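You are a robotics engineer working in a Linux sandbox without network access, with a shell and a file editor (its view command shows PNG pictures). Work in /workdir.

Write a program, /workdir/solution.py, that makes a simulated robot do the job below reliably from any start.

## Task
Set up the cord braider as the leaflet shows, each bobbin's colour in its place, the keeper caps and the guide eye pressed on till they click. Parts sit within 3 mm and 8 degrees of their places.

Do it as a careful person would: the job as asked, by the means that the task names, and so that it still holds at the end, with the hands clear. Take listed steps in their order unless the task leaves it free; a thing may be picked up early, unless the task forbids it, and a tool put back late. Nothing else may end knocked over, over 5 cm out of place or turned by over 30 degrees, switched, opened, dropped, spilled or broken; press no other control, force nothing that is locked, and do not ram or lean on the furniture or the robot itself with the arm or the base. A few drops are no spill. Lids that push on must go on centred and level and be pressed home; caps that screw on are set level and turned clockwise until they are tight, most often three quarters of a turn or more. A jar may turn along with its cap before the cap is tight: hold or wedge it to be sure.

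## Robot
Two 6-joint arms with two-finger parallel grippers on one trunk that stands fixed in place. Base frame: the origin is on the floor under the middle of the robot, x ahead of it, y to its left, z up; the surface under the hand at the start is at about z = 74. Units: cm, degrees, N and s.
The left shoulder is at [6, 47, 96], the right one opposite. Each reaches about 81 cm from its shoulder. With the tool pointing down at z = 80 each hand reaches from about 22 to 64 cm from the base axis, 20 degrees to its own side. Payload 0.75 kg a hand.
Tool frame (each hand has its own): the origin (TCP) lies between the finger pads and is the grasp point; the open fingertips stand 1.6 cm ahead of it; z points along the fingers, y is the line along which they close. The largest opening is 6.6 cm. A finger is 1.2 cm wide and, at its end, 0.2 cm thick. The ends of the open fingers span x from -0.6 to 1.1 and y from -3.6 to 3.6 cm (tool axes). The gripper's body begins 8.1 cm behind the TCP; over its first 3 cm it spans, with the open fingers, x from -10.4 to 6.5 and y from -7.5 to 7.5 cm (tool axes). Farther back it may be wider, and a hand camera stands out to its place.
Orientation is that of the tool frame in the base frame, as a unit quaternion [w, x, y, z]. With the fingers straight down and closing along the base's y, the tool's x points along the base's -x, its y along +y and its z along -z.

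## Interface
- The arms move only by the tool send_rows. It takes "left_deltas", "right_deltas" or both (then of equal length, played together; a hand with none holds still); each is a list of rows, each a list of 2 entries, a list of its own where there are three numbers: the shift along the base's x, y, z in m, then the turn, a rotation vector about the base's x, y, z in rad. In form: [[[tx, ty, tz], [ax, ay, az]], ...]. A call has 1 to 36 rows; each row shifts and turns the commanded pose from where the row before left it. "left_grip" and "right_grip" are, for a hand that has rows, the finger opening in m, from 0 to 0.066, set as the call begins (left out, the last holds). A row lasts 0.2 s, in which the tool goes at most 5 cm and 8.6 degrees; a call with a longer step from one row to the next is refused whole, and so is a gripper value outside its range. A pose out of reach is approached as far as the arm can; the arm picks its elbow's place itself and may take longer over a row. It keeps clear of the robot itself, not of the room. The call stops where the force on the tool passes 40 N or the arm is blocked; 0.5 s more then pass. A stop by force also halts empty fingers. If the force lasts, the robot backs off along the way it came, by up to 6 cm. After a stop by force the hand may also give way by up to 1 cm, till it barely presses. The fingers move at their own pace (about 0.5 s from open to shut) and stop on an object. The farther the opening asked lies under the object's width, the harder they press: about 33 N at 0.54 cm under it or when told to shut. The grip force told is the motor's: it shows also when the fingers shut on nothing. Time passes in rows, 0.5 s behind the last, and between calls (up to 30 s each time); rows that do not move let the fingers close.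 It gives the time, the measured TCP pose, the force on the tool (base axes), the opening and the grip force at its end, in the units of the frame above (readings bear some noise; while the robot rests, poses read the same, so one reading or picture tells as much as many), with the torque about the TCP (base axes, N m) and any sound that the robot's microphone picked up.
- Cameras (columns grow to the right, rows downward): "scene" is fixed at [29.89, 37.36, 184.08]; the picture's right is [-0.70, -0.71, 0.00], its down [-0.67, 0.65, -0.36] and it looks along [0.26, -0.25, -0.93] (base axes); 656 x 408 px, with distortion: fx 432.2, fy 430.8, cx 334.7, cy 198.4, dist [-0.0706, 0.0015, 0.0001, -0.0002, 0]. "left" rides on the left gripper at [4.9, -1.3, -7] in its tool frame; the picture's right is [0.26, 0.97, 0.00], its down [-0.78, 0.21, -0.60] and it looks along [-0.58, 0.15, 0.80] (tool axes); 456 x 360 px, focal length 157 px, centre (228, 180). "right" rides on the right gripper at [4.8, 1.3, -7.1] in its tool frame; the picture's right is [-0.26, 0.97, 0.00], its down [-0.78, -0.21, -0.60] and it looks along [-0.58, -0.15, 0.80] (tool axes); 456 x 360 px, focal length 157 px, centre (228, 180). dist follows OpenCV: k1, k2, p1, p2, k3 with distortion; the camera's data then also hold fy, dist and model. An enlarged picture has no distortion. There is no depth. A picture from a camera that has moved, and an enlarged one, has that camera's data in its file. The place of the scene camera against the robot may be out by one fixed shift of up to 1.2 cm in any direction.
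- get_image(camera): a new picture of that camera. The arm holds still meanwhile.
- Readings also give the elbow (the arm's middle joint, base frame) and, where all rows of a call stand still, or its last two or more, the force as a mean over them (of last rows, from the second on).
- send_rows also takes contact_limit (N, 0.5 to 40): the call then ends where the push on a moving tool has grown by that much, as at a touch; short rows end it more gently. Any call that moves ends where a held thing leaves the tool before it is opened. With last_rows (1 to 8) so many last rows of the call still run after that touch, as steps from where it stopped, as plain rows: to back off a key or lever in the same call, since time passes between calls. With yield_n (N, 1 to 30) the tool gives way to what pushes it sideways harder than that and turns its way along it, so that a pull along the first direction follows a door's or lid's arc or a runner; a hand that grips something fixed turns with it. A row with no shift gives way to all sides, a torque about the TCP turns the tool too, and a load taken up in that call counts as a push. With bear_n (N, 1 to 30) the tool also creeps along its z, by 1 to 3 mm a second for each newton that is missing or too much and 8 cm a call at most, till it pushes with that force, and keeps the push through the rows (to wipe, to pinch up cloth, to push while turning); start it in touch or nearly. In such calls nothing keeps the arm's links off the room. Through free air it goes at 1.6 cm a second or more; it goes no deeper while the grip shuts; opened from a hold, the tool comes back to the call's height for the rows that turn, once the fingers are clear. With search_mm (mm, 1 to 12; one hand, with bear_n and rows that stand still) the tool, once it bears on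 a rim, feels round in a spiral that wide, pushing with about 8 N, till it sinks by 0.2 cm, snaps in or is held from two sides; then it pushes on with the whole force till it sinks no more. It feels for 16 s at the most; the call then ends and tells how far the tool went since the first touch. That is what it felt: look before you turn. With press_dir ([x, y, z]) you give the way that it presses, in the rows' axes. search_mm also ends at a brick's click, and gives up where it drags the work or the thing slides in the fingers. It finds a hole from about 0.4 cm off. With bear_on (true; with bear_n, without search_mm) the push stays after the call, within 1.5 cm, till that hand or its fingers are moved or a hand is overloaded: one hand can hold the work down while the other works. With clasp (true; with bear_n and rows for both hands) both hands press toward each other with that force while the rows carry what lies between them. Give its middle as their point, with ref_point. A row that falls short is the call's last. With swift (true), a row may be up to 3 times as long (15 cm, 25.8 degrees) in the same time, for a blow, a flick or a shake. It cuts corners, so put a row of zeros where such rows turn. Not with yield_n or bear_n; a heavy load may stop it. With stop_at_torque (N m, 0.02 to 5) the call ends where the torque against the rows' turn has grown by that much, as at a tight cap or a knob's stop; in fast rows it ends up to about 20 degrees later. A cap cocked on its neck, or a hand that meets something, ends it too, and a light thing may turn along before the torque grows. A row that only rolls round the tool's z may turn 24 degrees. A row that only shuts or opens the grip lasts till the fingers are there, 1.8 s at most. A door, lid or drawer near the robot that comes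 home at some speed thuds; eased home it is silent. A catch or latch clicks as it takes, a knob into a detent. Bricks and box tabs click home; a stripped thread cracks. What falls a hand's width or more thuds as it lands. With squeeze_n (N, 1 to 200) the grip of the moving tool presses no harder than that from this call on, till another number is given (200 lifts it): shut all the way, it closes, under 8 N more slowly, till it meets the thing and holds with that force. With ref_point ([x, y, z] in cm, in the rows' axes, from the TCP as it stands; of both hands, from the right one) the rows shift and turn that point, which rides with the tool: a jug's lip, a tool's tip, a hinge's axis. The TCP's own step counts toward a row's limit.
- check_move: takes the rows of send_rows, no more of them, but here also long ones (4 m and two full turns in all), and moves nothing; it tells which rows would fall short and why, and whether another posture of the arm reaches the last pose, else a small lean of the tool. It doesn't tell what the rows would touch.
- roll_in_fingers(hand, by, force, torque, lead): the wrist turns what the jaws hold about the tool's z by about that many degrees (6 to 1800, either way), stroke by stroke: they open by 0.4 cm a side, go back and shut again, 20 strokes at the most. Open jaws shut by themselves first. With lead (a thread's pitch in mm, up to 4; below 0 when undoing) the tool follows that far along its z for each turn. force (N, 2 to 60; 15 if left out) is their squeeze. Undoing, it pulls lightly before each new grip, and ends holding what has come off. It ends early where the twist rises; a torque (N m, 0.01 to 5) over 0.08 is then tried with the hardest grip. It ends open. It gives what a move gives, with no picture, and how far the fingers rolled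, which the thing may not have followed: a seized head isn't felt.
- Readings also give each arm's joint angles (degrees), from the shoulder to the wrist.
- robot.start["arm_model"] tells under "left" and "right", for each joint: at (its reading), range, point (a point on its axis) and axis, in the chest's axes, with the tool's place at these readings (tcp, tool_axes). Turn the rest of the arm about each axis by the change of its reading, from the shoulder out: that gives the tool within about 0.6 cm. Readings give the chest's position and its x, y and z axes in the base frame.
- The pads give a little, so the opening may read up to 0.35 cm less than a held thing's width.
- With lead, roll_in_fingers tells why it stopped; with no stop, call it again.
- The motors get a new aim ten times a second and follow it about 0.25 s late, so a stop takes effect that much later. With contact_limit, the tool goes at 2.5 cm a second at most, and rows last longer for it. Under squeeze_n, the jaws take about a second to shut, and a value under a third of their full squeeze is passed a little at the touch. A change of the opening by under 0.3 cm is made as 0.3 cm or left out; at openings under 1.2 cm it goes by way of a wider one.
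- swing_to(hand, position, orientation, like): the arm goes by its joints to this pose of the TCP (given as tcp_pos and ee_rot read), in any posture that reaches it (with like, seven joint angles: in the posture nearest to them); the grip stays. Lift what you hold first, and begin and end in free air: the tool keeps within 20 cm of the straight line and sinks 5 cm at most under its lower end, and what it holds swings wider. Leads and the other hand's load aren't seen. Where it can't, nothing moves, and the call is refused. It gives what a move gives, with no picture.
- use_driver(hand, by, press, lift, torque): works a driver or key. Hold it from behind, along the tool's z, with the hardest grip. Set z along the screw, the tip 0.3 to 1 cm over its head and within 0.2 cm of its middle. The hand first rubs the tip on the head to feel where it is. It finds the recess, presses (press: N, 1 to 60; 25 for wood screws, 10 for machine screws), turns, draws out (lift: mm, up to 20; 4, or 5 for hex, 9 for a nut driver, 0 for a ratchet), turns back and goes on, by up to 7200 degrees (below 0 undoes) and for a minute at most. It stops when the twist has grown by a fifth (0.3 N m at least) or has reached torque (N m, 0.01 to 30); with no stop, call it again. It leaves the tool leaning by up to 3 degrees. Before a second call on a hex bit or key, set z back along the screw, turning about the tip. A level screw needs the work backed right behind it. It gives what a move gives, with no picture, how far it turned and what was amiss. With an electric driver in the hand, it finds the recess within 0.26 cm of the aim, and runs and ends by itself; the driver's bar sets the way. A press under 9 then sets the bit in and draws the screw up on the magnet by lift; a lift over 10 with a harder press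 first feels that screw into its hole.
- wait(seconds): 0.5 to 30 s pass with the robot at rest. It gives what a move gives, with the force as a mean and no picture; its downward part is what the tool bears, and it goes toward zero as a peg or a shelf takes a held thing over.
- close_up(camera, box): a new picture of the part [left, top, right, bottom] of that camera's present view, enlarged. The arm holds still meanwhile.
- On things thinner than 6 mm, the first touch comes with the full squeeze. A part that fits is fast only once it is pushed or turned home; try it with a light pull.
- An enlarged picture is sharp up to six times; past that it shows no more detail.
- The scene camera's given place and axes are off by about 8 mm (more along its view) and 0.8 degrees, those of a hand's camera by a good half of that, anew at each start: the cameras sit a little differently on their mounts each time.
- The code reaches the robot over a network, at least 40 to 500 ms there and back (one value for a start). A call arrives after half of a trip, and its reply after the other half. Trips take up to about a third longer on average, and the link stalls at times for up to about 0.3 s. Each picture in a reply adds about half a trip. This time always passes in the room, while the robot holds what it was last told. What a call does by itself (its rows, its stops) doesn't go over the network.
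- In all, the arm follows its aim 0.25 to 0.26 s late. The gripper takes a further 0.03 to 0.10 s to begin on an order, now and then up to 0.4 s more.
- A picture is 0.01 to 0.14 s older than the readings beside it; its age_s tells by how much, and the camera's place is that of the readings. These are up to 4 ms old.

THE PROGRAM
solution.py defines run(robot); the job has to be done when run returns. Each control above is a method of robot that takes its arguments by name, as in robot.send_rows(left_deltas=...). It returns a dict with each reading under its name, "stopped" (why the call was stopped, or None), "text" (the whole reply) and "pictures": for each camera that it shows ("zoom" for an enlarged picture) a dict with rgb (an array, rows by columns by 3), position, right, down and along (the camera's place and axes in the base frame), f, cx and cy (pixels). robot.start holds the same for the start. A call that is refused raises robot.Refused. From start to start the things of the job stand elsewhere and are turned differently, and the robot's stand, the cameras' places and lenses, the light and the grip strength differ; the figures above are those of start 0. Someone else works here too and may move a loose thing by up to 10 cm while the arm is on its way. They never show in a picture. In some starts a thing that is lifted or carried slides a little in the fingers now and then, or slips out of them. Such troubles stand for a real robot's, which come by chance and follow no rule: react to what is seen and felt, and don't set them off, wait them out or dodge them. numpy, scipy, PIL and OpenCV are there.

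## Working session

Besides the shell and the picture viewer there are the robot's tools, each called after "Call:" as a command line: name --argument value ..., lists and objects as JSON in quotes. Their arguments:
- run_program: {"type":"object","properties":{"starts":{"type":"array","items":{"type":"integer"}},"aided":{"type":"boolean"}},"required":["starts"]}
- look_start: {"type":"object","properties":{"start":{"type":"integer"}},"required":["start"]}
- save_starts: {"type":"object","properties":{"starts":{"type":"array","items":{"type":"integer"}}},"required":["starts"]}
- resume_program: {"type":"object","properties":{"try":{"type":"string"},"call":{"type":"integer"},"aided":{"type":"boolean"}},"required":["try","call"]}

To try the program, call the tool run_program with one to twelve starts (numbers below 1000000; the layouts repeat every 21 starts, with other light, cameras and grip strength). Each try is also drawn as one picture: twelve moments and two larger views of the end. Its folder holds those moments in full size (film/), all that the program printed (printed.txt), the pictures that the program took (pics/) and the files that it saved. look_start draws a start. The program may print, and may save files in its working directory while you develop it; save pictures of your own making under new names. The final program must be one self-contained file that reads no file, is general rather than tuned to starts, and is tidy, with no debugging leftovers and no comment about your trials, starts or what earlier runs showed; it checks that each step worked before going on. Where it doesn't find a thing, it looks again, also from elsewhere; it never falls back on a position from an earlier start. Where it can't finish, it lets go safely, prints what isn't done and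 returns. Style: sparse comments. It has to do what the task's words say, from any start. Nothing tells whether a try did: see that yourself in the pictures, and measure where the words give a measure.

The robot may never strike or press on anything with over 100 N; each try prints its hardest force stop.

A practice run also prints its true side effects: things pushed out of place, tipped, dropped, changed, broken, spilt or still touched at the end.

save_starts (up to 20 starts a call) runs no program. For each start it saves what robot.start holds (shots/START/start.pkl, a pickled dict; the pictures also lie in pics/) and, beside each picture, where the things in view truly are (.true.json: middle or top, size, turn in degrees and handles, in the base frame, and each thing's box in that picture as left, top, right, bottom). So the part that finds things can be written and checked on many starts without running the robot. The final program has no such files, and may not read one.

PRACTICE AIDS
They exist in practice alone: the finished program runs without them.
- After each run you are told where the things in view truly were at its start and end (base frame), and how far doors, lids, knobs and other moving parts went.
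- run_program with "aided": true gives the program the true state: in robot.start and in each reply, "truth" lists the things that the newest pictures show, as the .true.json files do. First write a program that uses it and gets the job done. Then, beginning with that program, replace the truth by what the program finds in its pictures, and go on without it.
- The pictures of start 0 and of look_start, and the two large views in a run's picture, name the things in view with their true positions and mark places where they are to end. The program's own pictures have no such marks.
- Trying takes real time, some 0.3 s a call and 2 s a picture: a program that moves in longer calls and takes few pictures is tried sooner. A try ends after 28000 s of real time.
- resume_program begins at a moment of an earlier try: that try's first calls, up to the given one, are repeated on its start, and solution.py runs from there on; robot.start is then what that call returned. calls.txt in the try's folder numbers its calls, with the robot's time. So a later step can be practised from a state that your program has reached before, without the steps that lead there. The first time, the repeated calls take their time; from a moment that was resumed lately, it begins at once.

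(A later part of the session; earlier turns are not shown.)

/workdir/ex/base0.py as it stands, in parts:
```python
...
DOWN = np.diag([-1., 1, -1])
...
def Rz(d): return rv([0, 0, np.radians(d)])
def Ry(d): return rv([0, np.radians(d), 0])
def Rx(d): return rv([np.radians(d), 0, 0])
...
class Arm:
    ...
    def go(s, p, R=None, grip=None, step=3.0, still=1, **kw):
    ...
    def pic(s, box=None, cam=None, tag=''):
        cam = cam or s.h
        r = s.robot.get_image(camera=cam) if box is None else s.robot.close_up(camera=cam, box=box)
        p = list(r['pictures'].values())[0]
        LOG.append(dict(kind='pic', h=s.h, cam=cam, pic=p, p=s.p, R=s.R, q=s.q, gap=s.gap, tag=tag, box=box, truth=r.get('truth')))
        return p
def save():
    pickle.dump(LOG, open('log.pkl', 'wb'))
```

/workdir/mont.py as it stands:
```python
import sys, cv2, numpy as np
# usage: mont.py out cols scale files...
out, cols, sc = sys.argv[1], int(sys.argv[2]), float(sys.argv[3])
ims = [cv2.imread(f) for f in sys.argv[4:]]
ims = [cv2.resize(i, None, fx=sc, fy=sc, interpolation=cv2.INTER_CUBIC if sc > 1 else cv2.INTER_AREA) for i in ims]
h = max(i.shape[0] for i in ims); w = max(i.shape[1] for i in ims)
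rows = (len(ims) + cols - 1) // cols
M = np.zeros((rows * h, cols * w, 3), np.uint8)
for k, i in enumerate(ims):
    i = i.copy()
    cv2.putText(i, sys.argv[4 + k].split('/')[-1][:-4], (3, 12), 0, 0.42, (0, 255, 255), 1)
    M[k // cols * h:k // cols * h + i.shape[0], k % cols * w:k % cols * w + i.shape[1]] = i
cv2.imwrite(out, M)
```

View /workdir/pics/a.png

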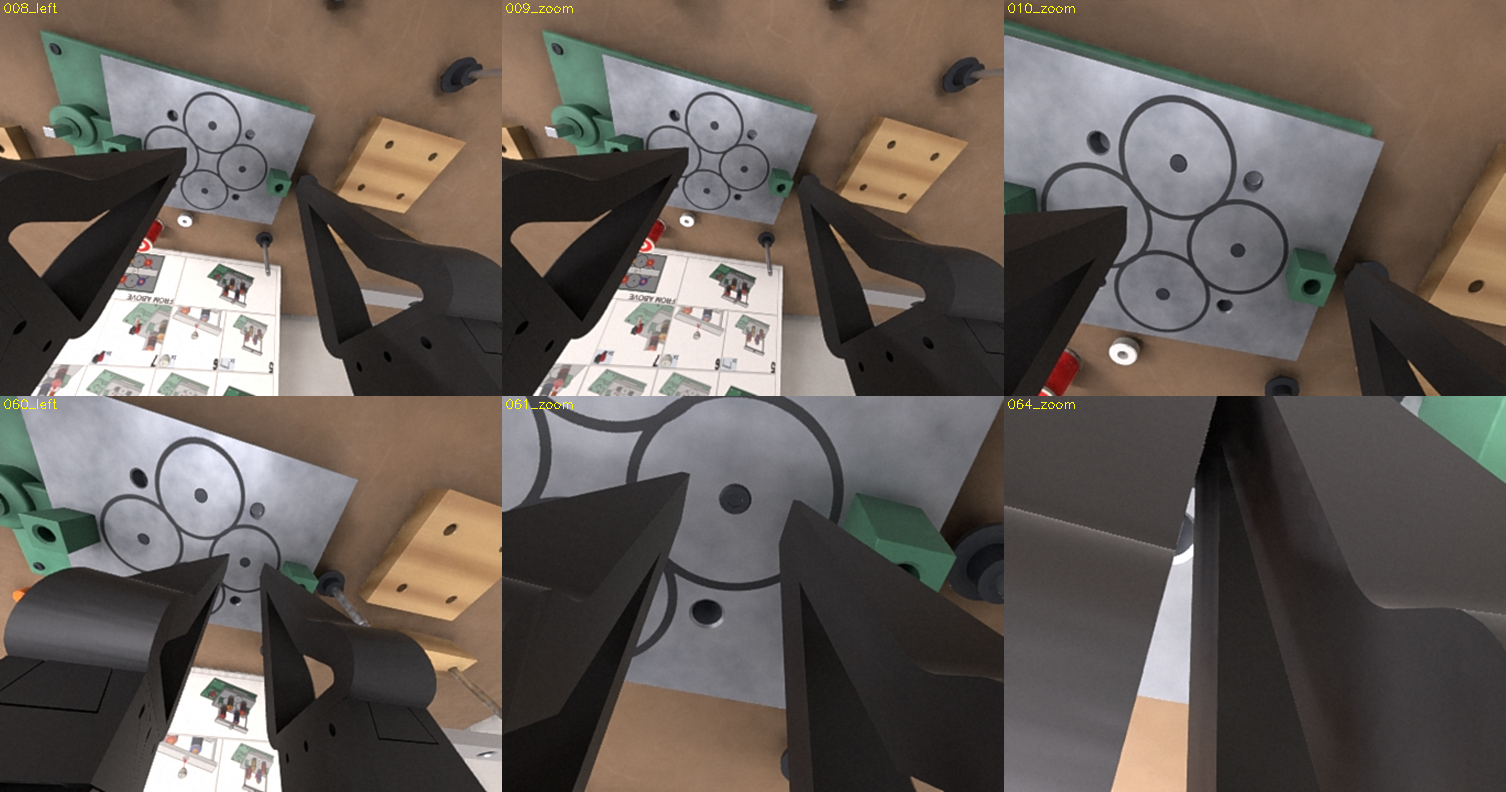

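```bash
cd /workdir && cat > ex/kin0.py <<'EOF'
import numpy as np
from scipy.spatial.transform import Rotation as Rot
J = [0, 1, 3, 4, 5, 6]
def rv(v): return Rot.from_rotvec(v).as_matrix()
def logR(R): return Rot.from_matrix(R).as_rotvec()
def quat(q): return Rot.from_quat([q[1], q[2], q[3], q[0]]).as_matrix()
class Kin:
    def __init__(s, m, chest=(0, 0, 96)):
        s.at = np.radians(m['at'])[J]; s.pt = np.array(m['point'])[J] + chest; s.ax = np.array(m['axis'])[J]
        s.ax /= np.linalg.norm(s.ax, axis=1)[:, None]
        s.tcp = np.array(m['tcp']) + chest
        u, _, vt = np.linalg.svd(np.array(m['tool_axes']).T); s.R = u @ vt
    def fk(s, q, jac=False):
        R, t = np.eye(3), np.zeros(3); A, P = [], []
        for i in range(6):
            A.append(R @ s.ax[i]); P.append(R @ s.pt[i] + t)
            Ri = rv(s.ax[i] * (q[i] - s.at[i]))
            t = t + R @ (s.pt[i] - Ri @ s.pt[i]); R = R @ Ri
        p = R @ s.tcp + t
        if not jac: return p, R @ s.R
        A, P = np.array(A), np.array(P)
        return p, R @ s.R, np.vstack([np.cross(A, p - P).T, A.T]), P
    def ik(s, p, R, q):
        q = q.copy()
        for _ in range(30):
            a, B, Jm, _ = s.fk(q, True)
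            e = np.r_[p - a, logR(R @ B.T)]
            if np.abs(e).max() < 1e-6: break
            q += np.linalg.solve(Jm, e)
        return q
EOF
python3 - <<'EOF'
import sys,pickle; sys.path.insert(0,'ex')
from kin0 import *
np.set_printoptions(suppress=True,precision=2,linewidth=200)
st=pickle.load(open('shots/7/start.pkl','rb'))
K=Kin(st['arm_model']['left'])
for s in (0,3,7):
  for h in ('left','right'):
    k=Kin(pickle.load(open(f'shots/{s}/start.pkl','rb'))['arm_model'][h])
    p,R,Jm,P=k.fk(np.zeros(6),True); print(h,p,P.ravel()); 
    if s==0: print(R,Jm[3:].T.ravel())
for e in pickle.load(open('runs/003_start7/log.pkl','rb')):
    if e['kind']!='move': continue
    r=e['r']; q=np.radians(r['left_joint angles'])[J]
    qc=K.ik(e['cp'],e['cR'],q); qm=K.ik(np.array(r['left_tcp_pos']),quat(r['left_ee_rot']),q)
    print(np.degrees(qc[[0,1,2,4]]),np.degrees(qm[[0,1,2,4]]),np.degrees(qm-qc), K.fk(q)[0]-r['left_tcp_pos'])
EOF
```

```text
left [ 11.96  47.   175.98] [  6.    47.    91.19   6.    47.    96.    11.96  47.   126.    11.96  47.   145.99  11.96  47.   156.    11.96  47.   166.47]
[[ 1.  0. -0.]
 [-0.  1.  0.]
 [ 0. -0.  1.]] [ 0.  0. -1.  0.  1.  0.  0.  1.  0.  0.  0. -1.  0.  1. -0.  0. -0. -1.]
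right [ 11.95 -47.   175.98] [  6.   -47.    91.2    6.   -47.    96.    11.95 -47.   126.    11.96 -47.   146.01  11.96 -47.   156.    11.96 -47.   166.49]
[[ 1. -0. -0.]
 [ 0.  1. -0.]
 [ 0.  0.  1.]] [ 0.  0.  1.  0.  1.  0.  0.  1.  0.  0. -0.  1. -0.  1.  0.  0.  0.  1.]
left [ 11.95  47.   175.98] [  6.    47.    91.2    6.    47.    96.    11.95  47.   126.    11.96  47.   146.    11.95  47.   156.    11.95  47.   166.49]
right [ 11.95 -46.99 175.96] [  6.   -47.    91.19   6.   -47.    96.    11.96 -47.01 126.    11.96 -47.   145.99  11.96 -47.   155.99  11.96 -47.   166.46]
left [ 11.96  47.   175.97] [  6.    47.    91.2    6.    47.    96.    11.96  47.   126.    11.96  47.   146.    11.96  47.   156.    11.96  47.   166.47]
right [ 11.96 -47.   175.97] [  6.   -47.    91.19   6.   -47.    96.    11.96 -47.   126.    11.96 -47.   145.99  11.96 -47.   156.    11.96 -47.   166.47]
[40.14  6.16 79.78 95.24] [40.14  6.16 79.78 95.24] [0. 0. 0. 0. 0. 0.] [-0.04 -0.02 -0.04]
[40.14  6.16 79.78 95.24] [40.1   6.22 79.7  95.34] [-0.04  0.06 -0.08  0.07  0.11 -0.03] [-0.04 -0.02 -0.04]
[40.14  6.16 79.78 95.24] [40.1   6.22 79.72 95.32] [-0.04  0.06 -0.06  0.07  0.09 -0.03] [-0.04 -0.02 -0.03]
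[39.36 32.4  69.46 78.17] [39.69 31.68 70.91 77.94] [ 0.33 -0.72  1.45  0.12 -0.23  0.19] [-0.03 -0.01 -0.01]
[39.36 32.4  69.46 78.17] [39.67 31.71 70.85 77.98] [ 0.31 -0.69  1.39  0.12 -0.19  0.17] [-0.05 -0.01 -0.02]
[39.36 32.4  69.46 78.17] [39.67 31.75 70.76 78.03] [ 0.3  -0.65  1.3   0.12 -0.14  0.16] [-0.05 -0.03 -0.03]
[39.29 32.57 69.17 78.3 ] [39.66 31.93 70.69 77.91] [ 0.37 -0.63  1.52  0.12 -0.39  0.23] [0.02 0.02 0.02]
[39.22 32.73 68.88 78.42] [39.47 32.12 70.39 77.95] [ 0.25 -0.61  1.51  0.21 -0.47  0.09] [-0.03  0.01 -0.04]
[39.15 32.9  68.59 78.54] [39.45 32.24 70.09 78.04] [ 0.31 -0.67  1.5   0.13 -0.49  0.16] [0.03 0.02 0.03]
[39.07 33.07 68.3  78.66] [39.35 32.55 69.58 78.23] [ 0.27 -0.52  1.28  0.13 -0.43  0.13] [ 0.02  0.02 -0.01]
[39.   33.24 68.01 78.79] [39.32 32.65 69.41 78.32] [ 0.32 -0.6   1.4   0.13 -0.47  0.18] [ 0.    0.   -0.01]
[38.93 33.41 67.71 78.91] [39.17 33.06 68.83 78.57] [ 0.24 -0.35  1.12  0.2  -0.34  0.08] [-0.02 -0.   -0.03]
[38.86 33.58 67.41 79.04] [39.06 33.05 68.83 78.58] [ 0.2  -0.54  1.42  0.2  -0.45  0.04] [-0.02 -0.01 -0.04]
[38.79 33.76 67.11 79.16] [39.07 33.08 68.73 78.56] [ 0.28 -0.67  1.62  0.13 -0.6   0.14] [-0.03 -0.03  0.04]
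[38.86 33.58 67.41 79.04] [39.08 33.15 68.58 78.65] [ 0.22 -0.44  1.17  0.13 -0.39  0.08] [-0.06  0.01 -0.07]
[38.93 33.41 67.71 78.91] [39.07 33.17 68.55 78.66] [ 0.14 -0.25  0.84  0.13 -0.25  0.  ] [-0.03 -0.02 -0.02]
[39.   33.24 68.01 78.79] [39.07 33.16 68.6  78.46] [ 0.06 -0.08  0.59  0.15 -0.33 -0.08] [-0.04 -0.02  0.  ]
[39.07 33.07 68.3  78.66] [39.05 33.15 68.9  78.41] [-0.02  0.08  0.6   0.2  -0.25 -0.18] [-0.02 -0.02 -0.  ]
[39.15 32.9  68.59 78.54] [39.04 33.18 69.07 78.21] [-0.11  0.28  0.48  0.2  -0.33 -0.27] [-0.04 -0.03  0.  ]
[39.22 32.73 68.88 78.42] [39.09 33.12 69.36 78.06] [-0.12  0.38  0.47  0.11 -0.36 -0.26] [-0.04  0.   -0.01]
[39.29 32.57 69.17 78.3 ] [39.13 33.07 69.95 77.84] [-0.16  0.5   0.78  0.08 -0.46 -0.3 ] [ 0.02 -0.03 -0.  ]
[39.36 32.4  69.46 78.17] [39.11 33.09 69.98 77.88] [-0.25  0.69  0.52  0.15 -0.3  -0.4 ] [ 0.01 -0.01 -0.02]
[39.43 32.23 69.75 78.06] [39.07 33.01 70.25 77.68] [-0.36  0.78  0.51  0.15 -0.37 -0.51] [-0.04 -0.01 -0.05]
[39.5  32.07 70.03 77.94] [39.16 33.07 70.56 77.47] [-0.34  1.    0.53  0.14 -0.46 -0.37] [-0.04 -0.02  0.04]
[39.58 31.9  70.31 77.82] [39.27 32.84 70.97 77.29] [-0.31  0.94  0.66  0.14 -0.53 -0.34] [-0.04 -0.02  0.02]
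[39.65 31.74 70.59 77.7 ] [39.31 32.56 71.27 77.21] [-0.34  0.82  0.67  0.23 -0.49 -0.39] [-0.04 -0.04 -0.  ]
[39.65 31.65 70.36 78.03] [39.32 32.43 71.17 77.43] [-0.34  0.79  0.81  0.23 -0.6  -0.39] [-0.03 -0.04  0.01]
[39.65 31.56 70.12 78.35] [39.41 32.36 71.2  77.71] [-0.24  0.8   1.08  0.13 -0.65 -0.27] [ 0.   -0.01  0.05]
[39.65 31.47 69.88 78.68] [39.38 32.3  71.22 78.16] [-0.27  0.83  1.34  0.17 -0.52 -0.3 ] [-0.01 -0.01  0.01]
[39.65 31.38 69.64 79.01] [39.42 32.18 71.17 78.33] [-0.23  0.8   1.53  0.17 -0.68 -0.27] [ 0.01  0.02 -0.04]
[39.65 31.3  69.39 79.34] [39.41 32.19 70.59 78.89] [-0.24  0.89  1.2   0.17 -0.45 -0.27] [-0.    0.01  0.03]
[39.65 31.22 69.14 79.67] [39.41 32.14 70.34 79.2 ] [-0.24  0.92  1.2   0.17 -0.47 -0.27] [-0.01  0.02  0.  ]
[39.65 31.14 68.88 80.01] [39.42 32.1  69.98 79.6 ] [-0.23  0.95  1.09  0.17 -0.4  -0.27] [ 0.    0.02 -0.01]
[39.65 31.07 68.63 80.34] [39.42 32.05 69.92 79.71] [-0.23  0.98  1.3   0.17 -0.64 -0.26] [-0.01  0.03  0.  ]
[39.65 31.14 68.88 80.01] [39.46 31.99 69.94 79.66] [-0.19  0.85  1.05  0.09 -0.35 -0.21] [0.02 0.01 0.01]
[39.65 31.22 69.14 79.67] [39.42 32.01 69.88 79.3 ] [-0.23  0.79  0.74  0.22 -0.37 -0.28] [ 0.01  0.03 -0.  ]
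[39.65 31.3  69.39 79.34] [39.43 31.98 69.95 79.01] [-0.22  0.68  0.56  0.16 -0.33 -0.25] [ 0.03  0.01 -0.04]
[39.65 31.38 69.64 79.01] [39.45 31.99 70.31 78.4 ] [-0.2   0.6   0.67  0.1  -0.61 -0.22] [ 0.01  0.01 -0.01]
[39.65 31.47 69.88 78.68] [39.47 31.89 70.78 78.02] [-0.18  0.43  0.9   0.1  -0.66 -0.21] [-0.03 -0.04 -0.05]
[39.65 31.56 70.12 78.35] [39.45 32.06 70.86 77.86] [-0.2   0.51  0.74  0.18 -0.5  -0.24] [-0.05 -0.01  0.07]
[39.65 31.65 70.36 78.03] [39.48 32.   70.97 77.72] [-0.18  0.35  0.61  0.1  -0.3  -0.2 ] [-0.06 -0.01  0.02]
[39.65 31.74 70.59 77.7 ] [39.45 32.   71.38 77.24] [-0.2   0.27  0.78  0.19 -0.46 -0.25] [-0.03 -0.03  0.03]
[39.65 31.83 70.82 77.38] [39.51 31.94 71.57 76.94] [-0.14  0.1   0.74  0.04 -0.44 -0.15] [-0.02 -0.03  0.02]
[39.65 31.93 71.05 77.05] [39.5  31.86 72.08 76.44] [-0.15 -0.07  1.03  0.13 -0.62 -0.18] [ 0.   -0.01  0.  ]
[39.65 32.03 71.27 76.73] [39.51 31.85 72.12 76.41] [-0.14 -0.18  0.84  0.13 -0.32 -0.17] [ 0.01 -0.01  0.01]
[39.65 32.13 71.49 76.41] [39.46 31.95 72.13 76.22] [-0.19 -0.18  0.64  0.22 -0.2  -0.25] [-0.   -0.02  0.01]
[37.3  40.88 66.19 72.96] [37.54 39.42 69.28 71.49] [ 0.24 -1.46  3.09 -0.02 -1.47  0.25] [-0.    0.01  0.01]
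[37.3  40.88 66.19 72.96] [37.5  39.9  68.56 72.08] [ 0.21 -0.98  2.37  0.1  -0.88  0.18] [ 0.03 -0.    0.07]
```

```bash
cd /workdir
cat >> ex/base0.py <<'EOF'
CAM = {'left': ([4.9, -1.3, -7], [[0.26, 0.97, 0.0], [-0.78, 0.21, -0.60], [-0.58, 0.15, 0.80]]),
       'right': ([4.8, 1.3, -7.1], [[-0.26, 0.97, 0.0], [-0.78, -0.21, -0.60], [-0.58, -0.15, 0.80]])}
def look(a, X, zoom, tag=''):
    c, M = CAM[a.h]
    v = np.array(M) @ (a.R.T @ (np.array(X) - a.p) - c)
    u = v[:2] / v[2] * 157.4 + [228, 180]
    hw, hh = 228 / zoom, 180 / zoom
    u = np.clip(u, [hw, hh], [456 - hw, 360 - hh])
    return a.pic([int(u[0] - hw), int(u[1] - hh), int(u[0] + hw), int(u[1] + hh)], tag=tag)
def scene_look(a, X, zoom, tag=''):
    p = a.robot.start['pictures']['scene']
    v = np.array([p['right'], p['down'], p['along']]) @ (np.array(X) - p['position'])
    n = v[:2] / v[2]; r2 = n @ n
    u = n * (1 + p['dist'][0] * r2 + p['dist'][1] * r2 * r2) * p['f'] + [p['cx'], p['cy']]
    hw, hh = 328 / zoom, 204 / zoom
    u = np.clip(u, [hw, hh], [656 - hw, 408 - hh])
    return a.pic([int(u[0] - hw), int(u[1] - hh), int(u[0] + hw), int(u[1] + hh)], cam='scene', tag=tag)
EOF
cat > ex/e2.py <<'EOF'
def run(robot):
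    L, Rr = Arm(robot, 'left'), Arm(robot, 'right')
    rng = np.random.default_rng(1)
    L.go([25, 62, 105], DOWN); Rr.go([25, -62, 105], DOWN)
    L.pic(cam='scene')
    scene_look(L, [47, 7, 77], 3, 'base'); scene_look(L, [47, 12, 77], 5, 'base'); scene_look(L, [47, -2, 77], 5, 'base')
    for a, sg in ((L, 1), (Rr, -1)):
        a.go([40, 10, 102], DOWN)
        for i in range(22):
            yaw = rng.uniform(-70, 70) - 20 * sg
            R = Rz(yaw) @ Ry(rng.uniform(-12, 20)) @ Rx(rng.uniform(-12, 12)) @ DOWN if i % 2 else Rz(yaw) @ DOWN
            z = rng.uniform(89, 98)
            p = np.array([46, 10, z]) + np.r_[rng.uniform(-5, 5, 2), 0]
            a.go(p, R, still=3)
            a.pic(tag='cal')
        a.go([40, 10, 102], DOWN)
        a.go([25, 62 * sg, 105], DOWN)
    # side views
    Rr.go([30, -30, 95], Rz(0) @ Ry(-45) @ DOWN); Rr.go([36, -30, 81])
    look(Rr, [54.8, -22.5, 78], 4, 'crank'); look(Rr, [48.4, -35.2, 76.6], 4, 'bobbin'); look(Rr, [45.8, -22.5, 74.7], 6, 'cap')
    Rr.go([40, -26, 81]); look(Rr, [54.8, -22.5, 78], 4, 'crank'); Rr.pic()
    Rr.go([40, -26, 90]); Rr.go([36, -12, 90], Rz(40) @ Ry(-45) @ DOWN); Rr.go([37, -12, 81])
    look(Rr, [47, -4, 77], 4, 'shaft'); look(Rr, [47, 1, 78], 2, 'base')
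    Rr.go([37, -12, 95]); Rr.go([25, -62, 105], DOWN)
    L.go([38, 45, 95], Rz(-30) @ Ry(-45) @ DOWN); L.go([40, 47, 88])
    L.pic(); look(L, [58, 42, 81], 2, 'arch'); look(L, [58.1, 33, 80], 4, 'arch');
    L.go([43, 40, 90], Rz(-70) @ Ry(-45) @ DOWN); L.go([46, 39, 83]); look(L, [50.3, 27, 78.7], 3.5, 'carrier'); look(L, [50.3, 27, 76], 6, 'carrier'); look(L, [50.3, 27, 82], 6, 'carrier')
    L.go([46, 39, 98])
    save()
EOF
cat ex/base0.py ex/e2.py > solution.py
```

```text
(no output)
```

Call:
run_program --starts '[7,28]' --aided true

```text
start 7: the program ran to its end; ended at 197 s after 126 calls; force stops 0; side effects: none; picture: runs/004_start7/film.png
truly, at the start (base frame, cm): bobbin carrier middle [29.5, 21.4, 78.7], turned 146.0 degrees; red cord bobbin middle [65.7, 2.7, 76.6], turned 10.0 degrees; bobbin carrier middle [33.1, 38.3, 78.7], turned 170.0 degrees; gold cord bobbin middle [32.3, 5.3, 76.6], turned 80.0 degrees; bobbin carrier middle [50.3, 27.0, 78.7], turned 151.0 degrees; red cord bobbin middle [65.8, -31.4, 76.6], turned 126.0 degrees; bobbin carrier middle [63.2, 23.8, 78.7], turned -141.0 degrees; blue cord bobbin middle [48.4, -35.2, 76.6], turned 7.0 degrees; guide arch middle [58.2, 41.8, 81.4], turned -91.0 degrees; hand crank middle [54.8, -22.5, 78.5], turned -87.0 degrees; keeper cap middle [61.5, -9.3, 74.7], turned 106.0 degrees; keeper cap middle [45.8, -22.5, 74.7], turned 1.0 degrees; keeper cap middle [36.7, -20.1, 74.7], turned 71.0 degrees; keeper cap middle [32.9, -5.0, 74.7], turned 17.0 degrees; ceramic guide eye middle [62.1, 8.8, 74.9], turned -9.0 degrees; carrier holder middle [45.2, 39.0, 75.1], turned -90.0 degrees
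truly, at the end (base frame, cm): bobbin carrier middle [29.5, 21.4, 78.7], turned 146.0 degrees; red cord bobbin middle [65.7, 2.7, 76.6], turned 10.0 degrees; bobbin carrier middle [33.1, 38.3, 78.7], turned 170.0 degrees; gold cord bobbin middle [32.3, 5.3, 76.6], turned 80.0 degrees; bobbin carrier middle [50.3, 27.0, 78.7], turned 151.0 degrees; red cord bobbin middle [65.8, -31.4, 76.6], turned 126.0 degrees; bobbin carrier middle [63.2, 23.8, 78.7], turned -141.0 degrees; blue cord bobbin middle [48.4, -35.2, 76.6], turned 7.0 degrees; guide arch middle [58.2, 41.8, 81.4], turned -91.0 degrees; hand crank middle [54.8, -22.5, 78.5], turned -87.0 degrees; keeper cap middle [61.5, -9.3, 74.7], turned 106.0 degrees; keeper cap middle [45.8, -22.5, 74.7], turned 1.0 degrees; keeper cap middle [36.7, -20.1, 74.7], turned 71.0 degrees; keeper cap middle [32.9, -5.0, 74.7], turned 17.0 degrees; ceramic guide eye middle [62.1, 8.8, 74.9], turned -9.0 degrees; carrier holder middle [45.2, 39.0, 75.1], turned -90.0 degrees
6] err [ -7.36 -14.93  -3.44] [-11.3  -1.2  17.2] F [-0.6, -1.3, 0.2] gap 6.6 None []
right t 140.1 cmd [44.63 12.61 94.67] err [ -6.95 -15.42  -4.74] [ 0.6 -4.8 17.7] F [-0.1, -1.1, -3.1] gap 6.6 None []
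right t 144.8 cmd [42.28  7.23 93.29] err [ -7.4  -14.9   -4.07] [-7.4  1.3 19.4] F [5.8, 7.3, -0.2] gap 6.6 None []
right t 148.4 cmd [48.92 11.05 92.49] err [ -7.48 -14.84  -3.34] [-2.8 -6.2 18.8] F [-5.5, -7.4, -1.4] gap 6.6 None []
right t 151.3 cmd [48.83  7.51 91.59] err [ -7.45 -14.95  -3.31] [ 4.5 -2.  18.9] F [-6.9, -6.4, -0.4] gap 6.6 None []
right t 156.0 cmd [46.4  12.74 97.67] err [ -6.87 -15.09  -3.49] [-8.2 -0.1 18.5] F [-2.8, -3.4, -0.4] gap 6.6 None []
right t 159.5 cmd [47.75 10.71 90.68] err [ -7.08 -15.14  -4.44] [-3.1 -0.7 19. ] F [7.0, 10.7, 0.1] gap 6.6 None []
right t 161.6 cmd [ 40.  10. 102.] err [ -6.56 -14.99  -4.2 ] [-6.6 -4.1 18.5] F [5.2, 8.3, 1.9] gap 6.6 None []
right t 167.5 cmd [ 25. -62. 105.] err [ -6.88 -14.35  -3.22] [-3.7 -4.9 18.5] F [-0.4, 4.2, -2.6] gap 6.6 None []
right t 170.7 cmd [ 30. -30.  95.] err [ -7.43 -17.89  -1.65] [-16.   -0.9  10.6] F [1.3, 0.0, 2.0] gap 6.6 None []
right t 171.8 cmd [ 36. -30.  81.] err [-12.42 -17.85  10.15] [-16.2  -0.8  10.6] F [-2.2, 0.1, 3.4] gap 6.6 None []
right t 173.8 cmd [ 40. -26.  81.] err [-12.7  -18.26   9.59] [-16.7   0.3  10.2] F [-2.5, -2.2, -0.7] gap 6.6 None []
right t 175.8 cmd [ 40. -26.  90.] err [-12.46 -18.25   9.35] [-16.5   0.5  10.6] F [-0.4, 0.4, -3.3] gap 6.6 None []
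right t 177.9 cmd [ 36. -12.  90.] err [-12.46 -18.37   9.49] [-12.5 -10.3  10.4] F [-2.6, -2.2, -2.2] gap 6.6 None []
right t 179.6 cmd [ 37. -12.  81.] err [-12.19 -17.67  10.44] [-11.7 -10.9  10.4] F [-0.9, 1.0, 1.5] gap 6.6 None []
right t 182.0 cmd [ 37. -12.  95.] err [-12.49 -18.17   9.22] [-12.7  -9.8  10.4] F [-1.0, 1.1, -2.9] gap 6.6 None []
right t 186.4 cmd [ 25. -62. 105.] err [-12.18 -17.97   9.8 ] [-3.  -1.2 19.4] F [-0.1, 4.2, -3.9] gap 6.6 None []
left t 188.9 cmd [38. 45. 95.] err [-0.72  1.16  0.4 ] [-0.8 -1.7  0.1] F [0.7, 1.1, 2.6] gap 6.6 None []
left t 190.4 cmd [40. 47. 88.] err [-0.73  0.88  0.17] [-1.1 -1.7 -0.4] F [-1.3, -0.8, 1.5] gap 6.6 None []
left t 193.2 cmd [43. 40. 90.] err [-0.99  1.4  -0.08] [-2.3 -0.1  0.4] F [-3.4, -0.4, 1.0] gap 6.6 None []
left t 194.7 cmd [46. 39. 83.] err [-0.99  1.39  0.13] [-2.3 -0.1  0.2] F [-4.3, -0.7, 2.1] gap 6.6 None []
left t 197.3 cmd [46. 39. 98.] err [-0.84  1.31 -0.67] [-2.5  0.8  0.1] F [0.2, 0.5, -3.8] gap 6.6 None []

start 28: the program ran to its end; ended at 212 s after 126 calls; force stops 0; side effects: none; picture: runs/004_start28/film.png
truly, at the start (base frame, cm): bobbin carrier middle [29.5, 21.4, 78.7], turned 146.0 degrees; red cord bobbin middle [65.7, 2.7, 76.6], turned 10.0 degrees; bobbin carrier middle [33.1, 38.3, 78.7], turned 170.0 degrees; gold cord bobbin middle [32.3, 5.3, 76.6], turned 80.0 degrees; bobbin carrier middle [50.3, 27.0, 78.7], turned 151.0 degrees; red cord bobbin middle [65.8, -31.4, 76.6], turned 126.0 degrees; bobbin carrier middle [63.2, 23.8, 78.7], turned -141.0 degrees; blue cord bobbin middle [48.4, -35.2, 76.6], turned 7.0 degrees; guide arch middle [58.2, 41.8, 81.4], turned -91.0 degrees; hand crank middle [54.8, -22.5, 78.5], turned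 -87.0 degrees; keeper cap middle [61.5, -9.3, 74.7], turned 106.0 degrees; keeper cap middle [45.8, -22.5, 74.7], turned 1.0 degrees; keeper cap middle [36.7, -20.1, 74.7], turned 71.0 degrees; keeper cap middle [32.9, -5.0, 74.7], turned 17.0 degrees; ceramic guide eye middle [62.1, 8.8, 74.9], turned -9.0 degrees; crank holder middle [54.7, -21.4, 75.8], turned -87.0 degrees
truly, at the end (base frame, cm): bobbin carrier middle [29.5, 21.4, 78.7], turned 146.0 degrees; red cord bobbin middle [65.7, 2.7, 76.6], turned 10.0 degrees; bobbin carrier middle [33.1, 38.3, 78.7], turned 170.0 degrees; gold cord bobbin middle [32.3, 5.3, 76.6], turned 80.0 degrees; bobbin carrier middle [50.3, 27.0, 78.7], turned 151.0 degrees; red cord bobbin middle [65.8, -31.4, 76.6], turned 126.0 degrees; bobbin carrier middle [63.2, 23.8, 78.7], turned -141.0 degrees; blue cord bobbin middle [48.4, -35.2, 76.6], turned 7.0 degrees; guide arch middle [65.8, 41.4, 76.1], turned -92.0 degrees; hand crank middle [54.8, -22.5, 78.5], turned -87.0 degrees; keeper cap middle [61.5, -9.3, 74.7], turned 106.0 degrees; keeper cap middle [45.8, -22.5, 74.7], turned 1.0 degrees; keeper cap middle [36.7, -20.1, 74.7], turned 71.0 degrees; keeper cap middle [32.9, -5.0, 74.7], turned 17.0 degrees; ceramic guide eye middle [62.1, 8.8, 74.9], turned -9.0 degrees; arch holder middle [60.3, 41.6, 76.6], turned -92.0 degrees
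.1  18.3] F [-4.4, -3.7, 0.1] gap 6.59 None []
right t 149.6 cmd [44.63 12.61 94.67] err [ -7.13 -15.4   -4.98] [ 0.5 -4.8 18.8] F [-1.7, -0.9, -2.4] gap 6.59 None []
right t 154.6 cmd [42.28  7.23 93.29] err [ -7.42 -14.74  -4.43] [-7.6  1.6 20.7] F [4.8, 7.1, -1.1] gap 6.59 None []
right t 158.5 cmd [48.92 11.05 92.49] err [ -7.69 -14.99  -3.72] [-3.  -6.1 19.4] F [-6.0, -7.2, 0.0] gap 6.59 None []
right t 161.7 cmd [48.83  7.51 91.59] err [ -7.51 -14.93  -3.67] [ 4.8 -2.2 19.7] F [-3.6, -4.0, 1.0] gap 6.59 None []
right t 166.6 cmd [46.4  12.74 97.67] err [ -6.98 -15.04  -3.68] [-8.4  0.1 19.5] F [-2.6, -3.9, 0.1] gap 6.59 None []
right t 170.3 cmd [47.75 10.71 90.68] err [ -7.36 -15.33  -4.87] [-3.3 -0.7 20. ] F [-1.4, -4.2, -2.4] gap 6.59 None []
right t 172.6 cmd [ 40.  10. 102.] err [ -6.9  -14.68  -4.47] [-6.8 -4.3 19.8] F [4.3, 7.8, 1.4] gap 6.59 None []
right t 178.6 cmd [ 25. -62. 105.] err [ -7.16 -14.21  -3.28] [-3.9 -5.2 19.2] F [-0.8, 3.4, -2.8] gap 6.59 None []
right t 181.9 cmd [ 30. -30.  95.] err [ -7.79 -18.47  -1.56] [-16.5   0.1  11.3] F [-1.9, -0.1, 1.6] gap 6.59 None []
right t 183.1 cmd [ 36. -30.  81.] err [-12.91 -18.77  10.24] [-17.    0.2  10.8] F [-2.9, -0.7, 2.6] gap 6.59 None []
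right t 185.8 cmd [ 40. -26.  81.] err [-13.29 -19.05   9.56] [-17.4   1.2  10.9] F [-2.1, -2.0, -1.1] gap 6.59 None []
right t 188.1 cmd [ 40. -26.  90.] err [-13.07 -18.85   9.4 ] [-17.3   1.3  10.7] F [-0.3, -0.5, -3.9] gap 6.59 None []
right t 190.3 cmd [ 36. -12.  90.] err [-12.88 -19.2    9.51] [-14.  -10.   10.3] F [-1.3, -1.9, -1.7] gap 6.59 None []
right t 192.4 cmd [ 37. -12.  81.] err [-12.86 -18.57  10.33] [-12.9 -11.   11.2] F [-2.0, 1.5, 2.3] gap 6.59 None []
right t 195.1 cmd [ 37. -12.  95.] err [-12.99 -18.87   9.22] [-13.6  -9.9  11.1] F [0.3, 0.9, -3.1] gap 6.59 None []
right t 199.7 cmd [ 25. -62. 105.] err [-12.62 -18.65   9.64] [-2.6 -0.3 20.4] F [-0.4, 5.1, -4.4] gap 6.59 None []
left t 202.2 cmd [38. 45. 95.] err [ 9.61 -1.27 -9.64] [-14.3   5.8  17.1] F [0.4, -0.1, 3.5] gap 6.59 None []
left t 203.8 cmd [40. 47. 88.] err [ 8.89 -1.83 -9.97] [-14.5   6.8  16.7] F [-3.4, -0.9, 2.8] gap 6.59 None []
left t 207.0 cmd [43. 40. 90.] err [  9.04  -1.39 -10.04] [-7.6 14.7 16.9] F [-4.4, -0.6, 2.3] gap 6.59 None []
left t 208.6 cmd [46. 39. 83.] err [12.33 -0.84 -4.79] [-10.7   8.6  18. ] F [-7.0, 0.0, 34.2] gap 6.59 None []
left t 211.7 cmd [46. 39. 98.] err [  8.98  -1.27 -11.37] [-7.4 16.3 17.1] F [0.4, 0.0, -3.8] gap 6.59 None []
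```

```bash
cd /workdir && python3 - <<'EOF'
import sys,pickle; sys.path.insert(0,'ex')
from kin0 import *
np.set_printoptions(suppress=True,precision=2,linewidth=200)
for s in (7,28):
    last={'left':np.zeros(3),'right':np.zeros(3)}
    for i,e in enumerate(pickle.load(open(f'runs/004_start{s}/log.pkl','rb'))):
        if e['kind']!='move': continue
        r=e['r'];h=e['h']; err=np.array(r[h+'_tcp_pos'])-e['cp']
        extra=[l for l in r['text'].split('\n') if not l.startswith(('left_','right_','chest','time')) and 'allow a turn' not in l]
        if np.linalg.norm(err-last[h])>2.5 or extra: print(s,i,h,e['cp'],err,r[h+'_joint angles'],r['stopped'],extra)
        last[h]=err
EOF
```

```text
7 9 left [46.5   5.28 92.68] [-0.22  0.74 -0.9 ] [47.8, 63.1, 0.0, 12.8, -7.0, 107.2, 0.6] None ['left hand out of reach, approached as far as the arm can: row 5 (row 5: the arm is stretched; short by 0.5 cm and 1.0 degrees)']
7 21 left [45.59  5.62 93.76] [ 0.11  1.3  -0.46] [39.2, 60.8, 0.0, 16.1, 18.2, 108.9, 42.1] None ['left hand out of reach, approached as far as the arm can: row 4 (row 4: the arm is stretched; short by 0.8 cm and 2.0 degrees)']
7 53 right [ 40.  10. 102.] [ -2.29 -12.62   0.58] [54.4, 50.2, 0.0, 16.5, 0.1, 113.0, 54.1] None ['right hand out of reach, approached as far as the arm can: row 21 (row 21: the arm is stretched; short by 1.0 cm and 0.0 degrees)']
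7 58 right [48.26  8.65 96.56] [ -3.04 -12.02  -1.35] [48.3, 57.8, 0.0, 16.4, -0.8, 102.2, 7.7] None ['right hand out of reach, approached as far as the arm can: row 2 (row 2: the arm is stretched; short by 0.6 cm and 3.0 degrees)']
7 62 right [50.72 12.75 94.19] [ -7.39 -15.12  -4.05] [52.6, 63.9, 0.0, 14.5, -7.5, 103.9, 38.0] None ['right hand out of reach, approached as far as the arm can: row 2 (row 2: the arm is stretched; short by 0.8 cm and 2.0 degrees)']
7 100 right [ 30. -30.  95.] [ -7.43 -17.89  -1.65] [9.8, -76.6, 0.0, 169.8, -16.0, 42.3, -0.1] None ["right hand out of reach, approached as far as the arm can: row 11 (row 11: the arm would meet the robot's body; short by 0.6 cm and 1.0 degrees)"]
7 101 right [ 36. -30.  81.] [-12.42 -17.85  10.15] [8.3, -69.2, 0.0, 173.3, -18.9, 31.5, 2.9] None ["right hand out of reach, approached as far as the arm can: row 2 (row 2: the arm would meet the robot's body; short by 2.6 cm and 0.0 degrees)"]
28 9 left [46.5   5.28 92.68] [-0.36  0.73 -0.11] [47.7, 59.3, 0.0, 18.7, -6.3, 104.4, 1.7] None ['left hand out of reach, approached as far as the arm can: row 5 (row 5: the arm is stretched; short by 0.8 cm and 2.0 degrees)']
28 21 left [45.59  5.62 93.76] [-0.11  1.2   0.05] [39.1, 60.0, 0.0, 16.9, 19.3, 108.8, 43.6] None ['left hand out of reach, approached as far as the arm can: row 4 (row 4: the arm is stretched; short by 0.5 cm and 1.0 degrees)']
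28 51 left [ 40.  10. 102.] [  9.8   -1.25 -11.63] [42.0, 60.9, 0.0, 19.5, -2.5, 101.1, 64.9] None ['left hand out of reach, approached as far as the arm can: row 1 (row 1: joint 3 at its end (1 is at the shoulder); short by 1.5 cm and 2.0 degrees)']
28 53 right [ 40.  10. 102.] [ -2.48 -12.47   0.38] [54.6, 49.5, 0.0, 18.2, 0.2, 112.0, 54.5] None ['right hand out of reach, approached as far as the arm can: row 21 (row 21: the arm is stretched; short by 0.9 cm and 0.0 degrees)']
28 58 right [48.26  8.65 96.56] [ -3.19 -11.77  -1.59] [48.6, 57.1, 0.0, 18.2, -0.9, 101.0, 8.1] None ['right hand out of reach, approached as far as the arm can: row 2 (row 2: the arm is stretched; short by 0.7 cm and 3.0 degrees)']
28 62 right [50.72 12.75 94.19] [ -7.36 -14.84  -3.63] [52.8, 62.3, 0.0, 16.7, -7.7, 102.1, 37.2] None ['right hand out of reach, approached as far as the arm can: row 2 (row 2: the arm is stretched; short by 1.0 cm and 2.0 degrees)']
28 100 right [ 30. -30.  95.] [ -7.79 -18.47  -1.56] [-6.1, -77.4, 0.0, 169.2, 1.0, 42.7, -24.7] None ["right hand out of reach, approached as far as the arm can: row 11 (row 11: the arm can't take that pose from this posture; short by 1.4 cm and 2.0 degrees)"]
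28 101 right [ 36. -30.  81.] [-12.91 -18.77  10.24] [-4.9, -71.1, 0.0, 172.9, -1.7, 32.6, -21.7] None ["right hand out of reach, approached as far as the arm can: row 2 (row 2: the arm would meet the robot's body; short by 2.6 cm and 0.0 degrees)"]
28 121 left [46. 39. 83.] [12.33 -0.84 -4.79] [-6.4, 45.0, 0.0, 93.1, 73.9, 49.4, -108.4] None []
28 125 left [46. 39. 98.] [  8.98  -1.27 -11.37] [-5.7, 31.0, 0.0, 96.5, 58.0, 56.1, -87.1] None []
```

```bash
cd /workdir
P=runs/004_start7/pics; ls $P/*zoom.png | tr '\n' ' '; Z=($(ls $P/*zoom.png)); Y=($(ls runs/004_start28/pics/*zoom.png)); python3 mont.py pics/a.png 2 1.2 ${Z[1]} ${Z[2]} ${Y[1]} ${Y[2]};  python3 mont.py pics/b.png 3 1.2 ${Z[@]: -5}
```

```text
runs/004_start7/pics/005_zoom.png runs/004_start7/pics/006_zoom.png runs/004_start7/pics/007_zoom.png runs/004_start7/pics/126_zoom.png runs/004_start7/pics/127_zoom.png runs/004_start7/pics/128_zoom.png runs/004_start7/pics/130_zoom.png runs/004_start7/pics/136_zoom.png runs/004_start7/pics/137_zoom.png runs/004_start7/pics/144_zoom.png runs/004_start7/pics/145_zoom.png runs/004_start7/pics/148_zoom.png runs/004_start7/pics/149_zoom.png runs/004_start7/pics/150_zoom.png 
```

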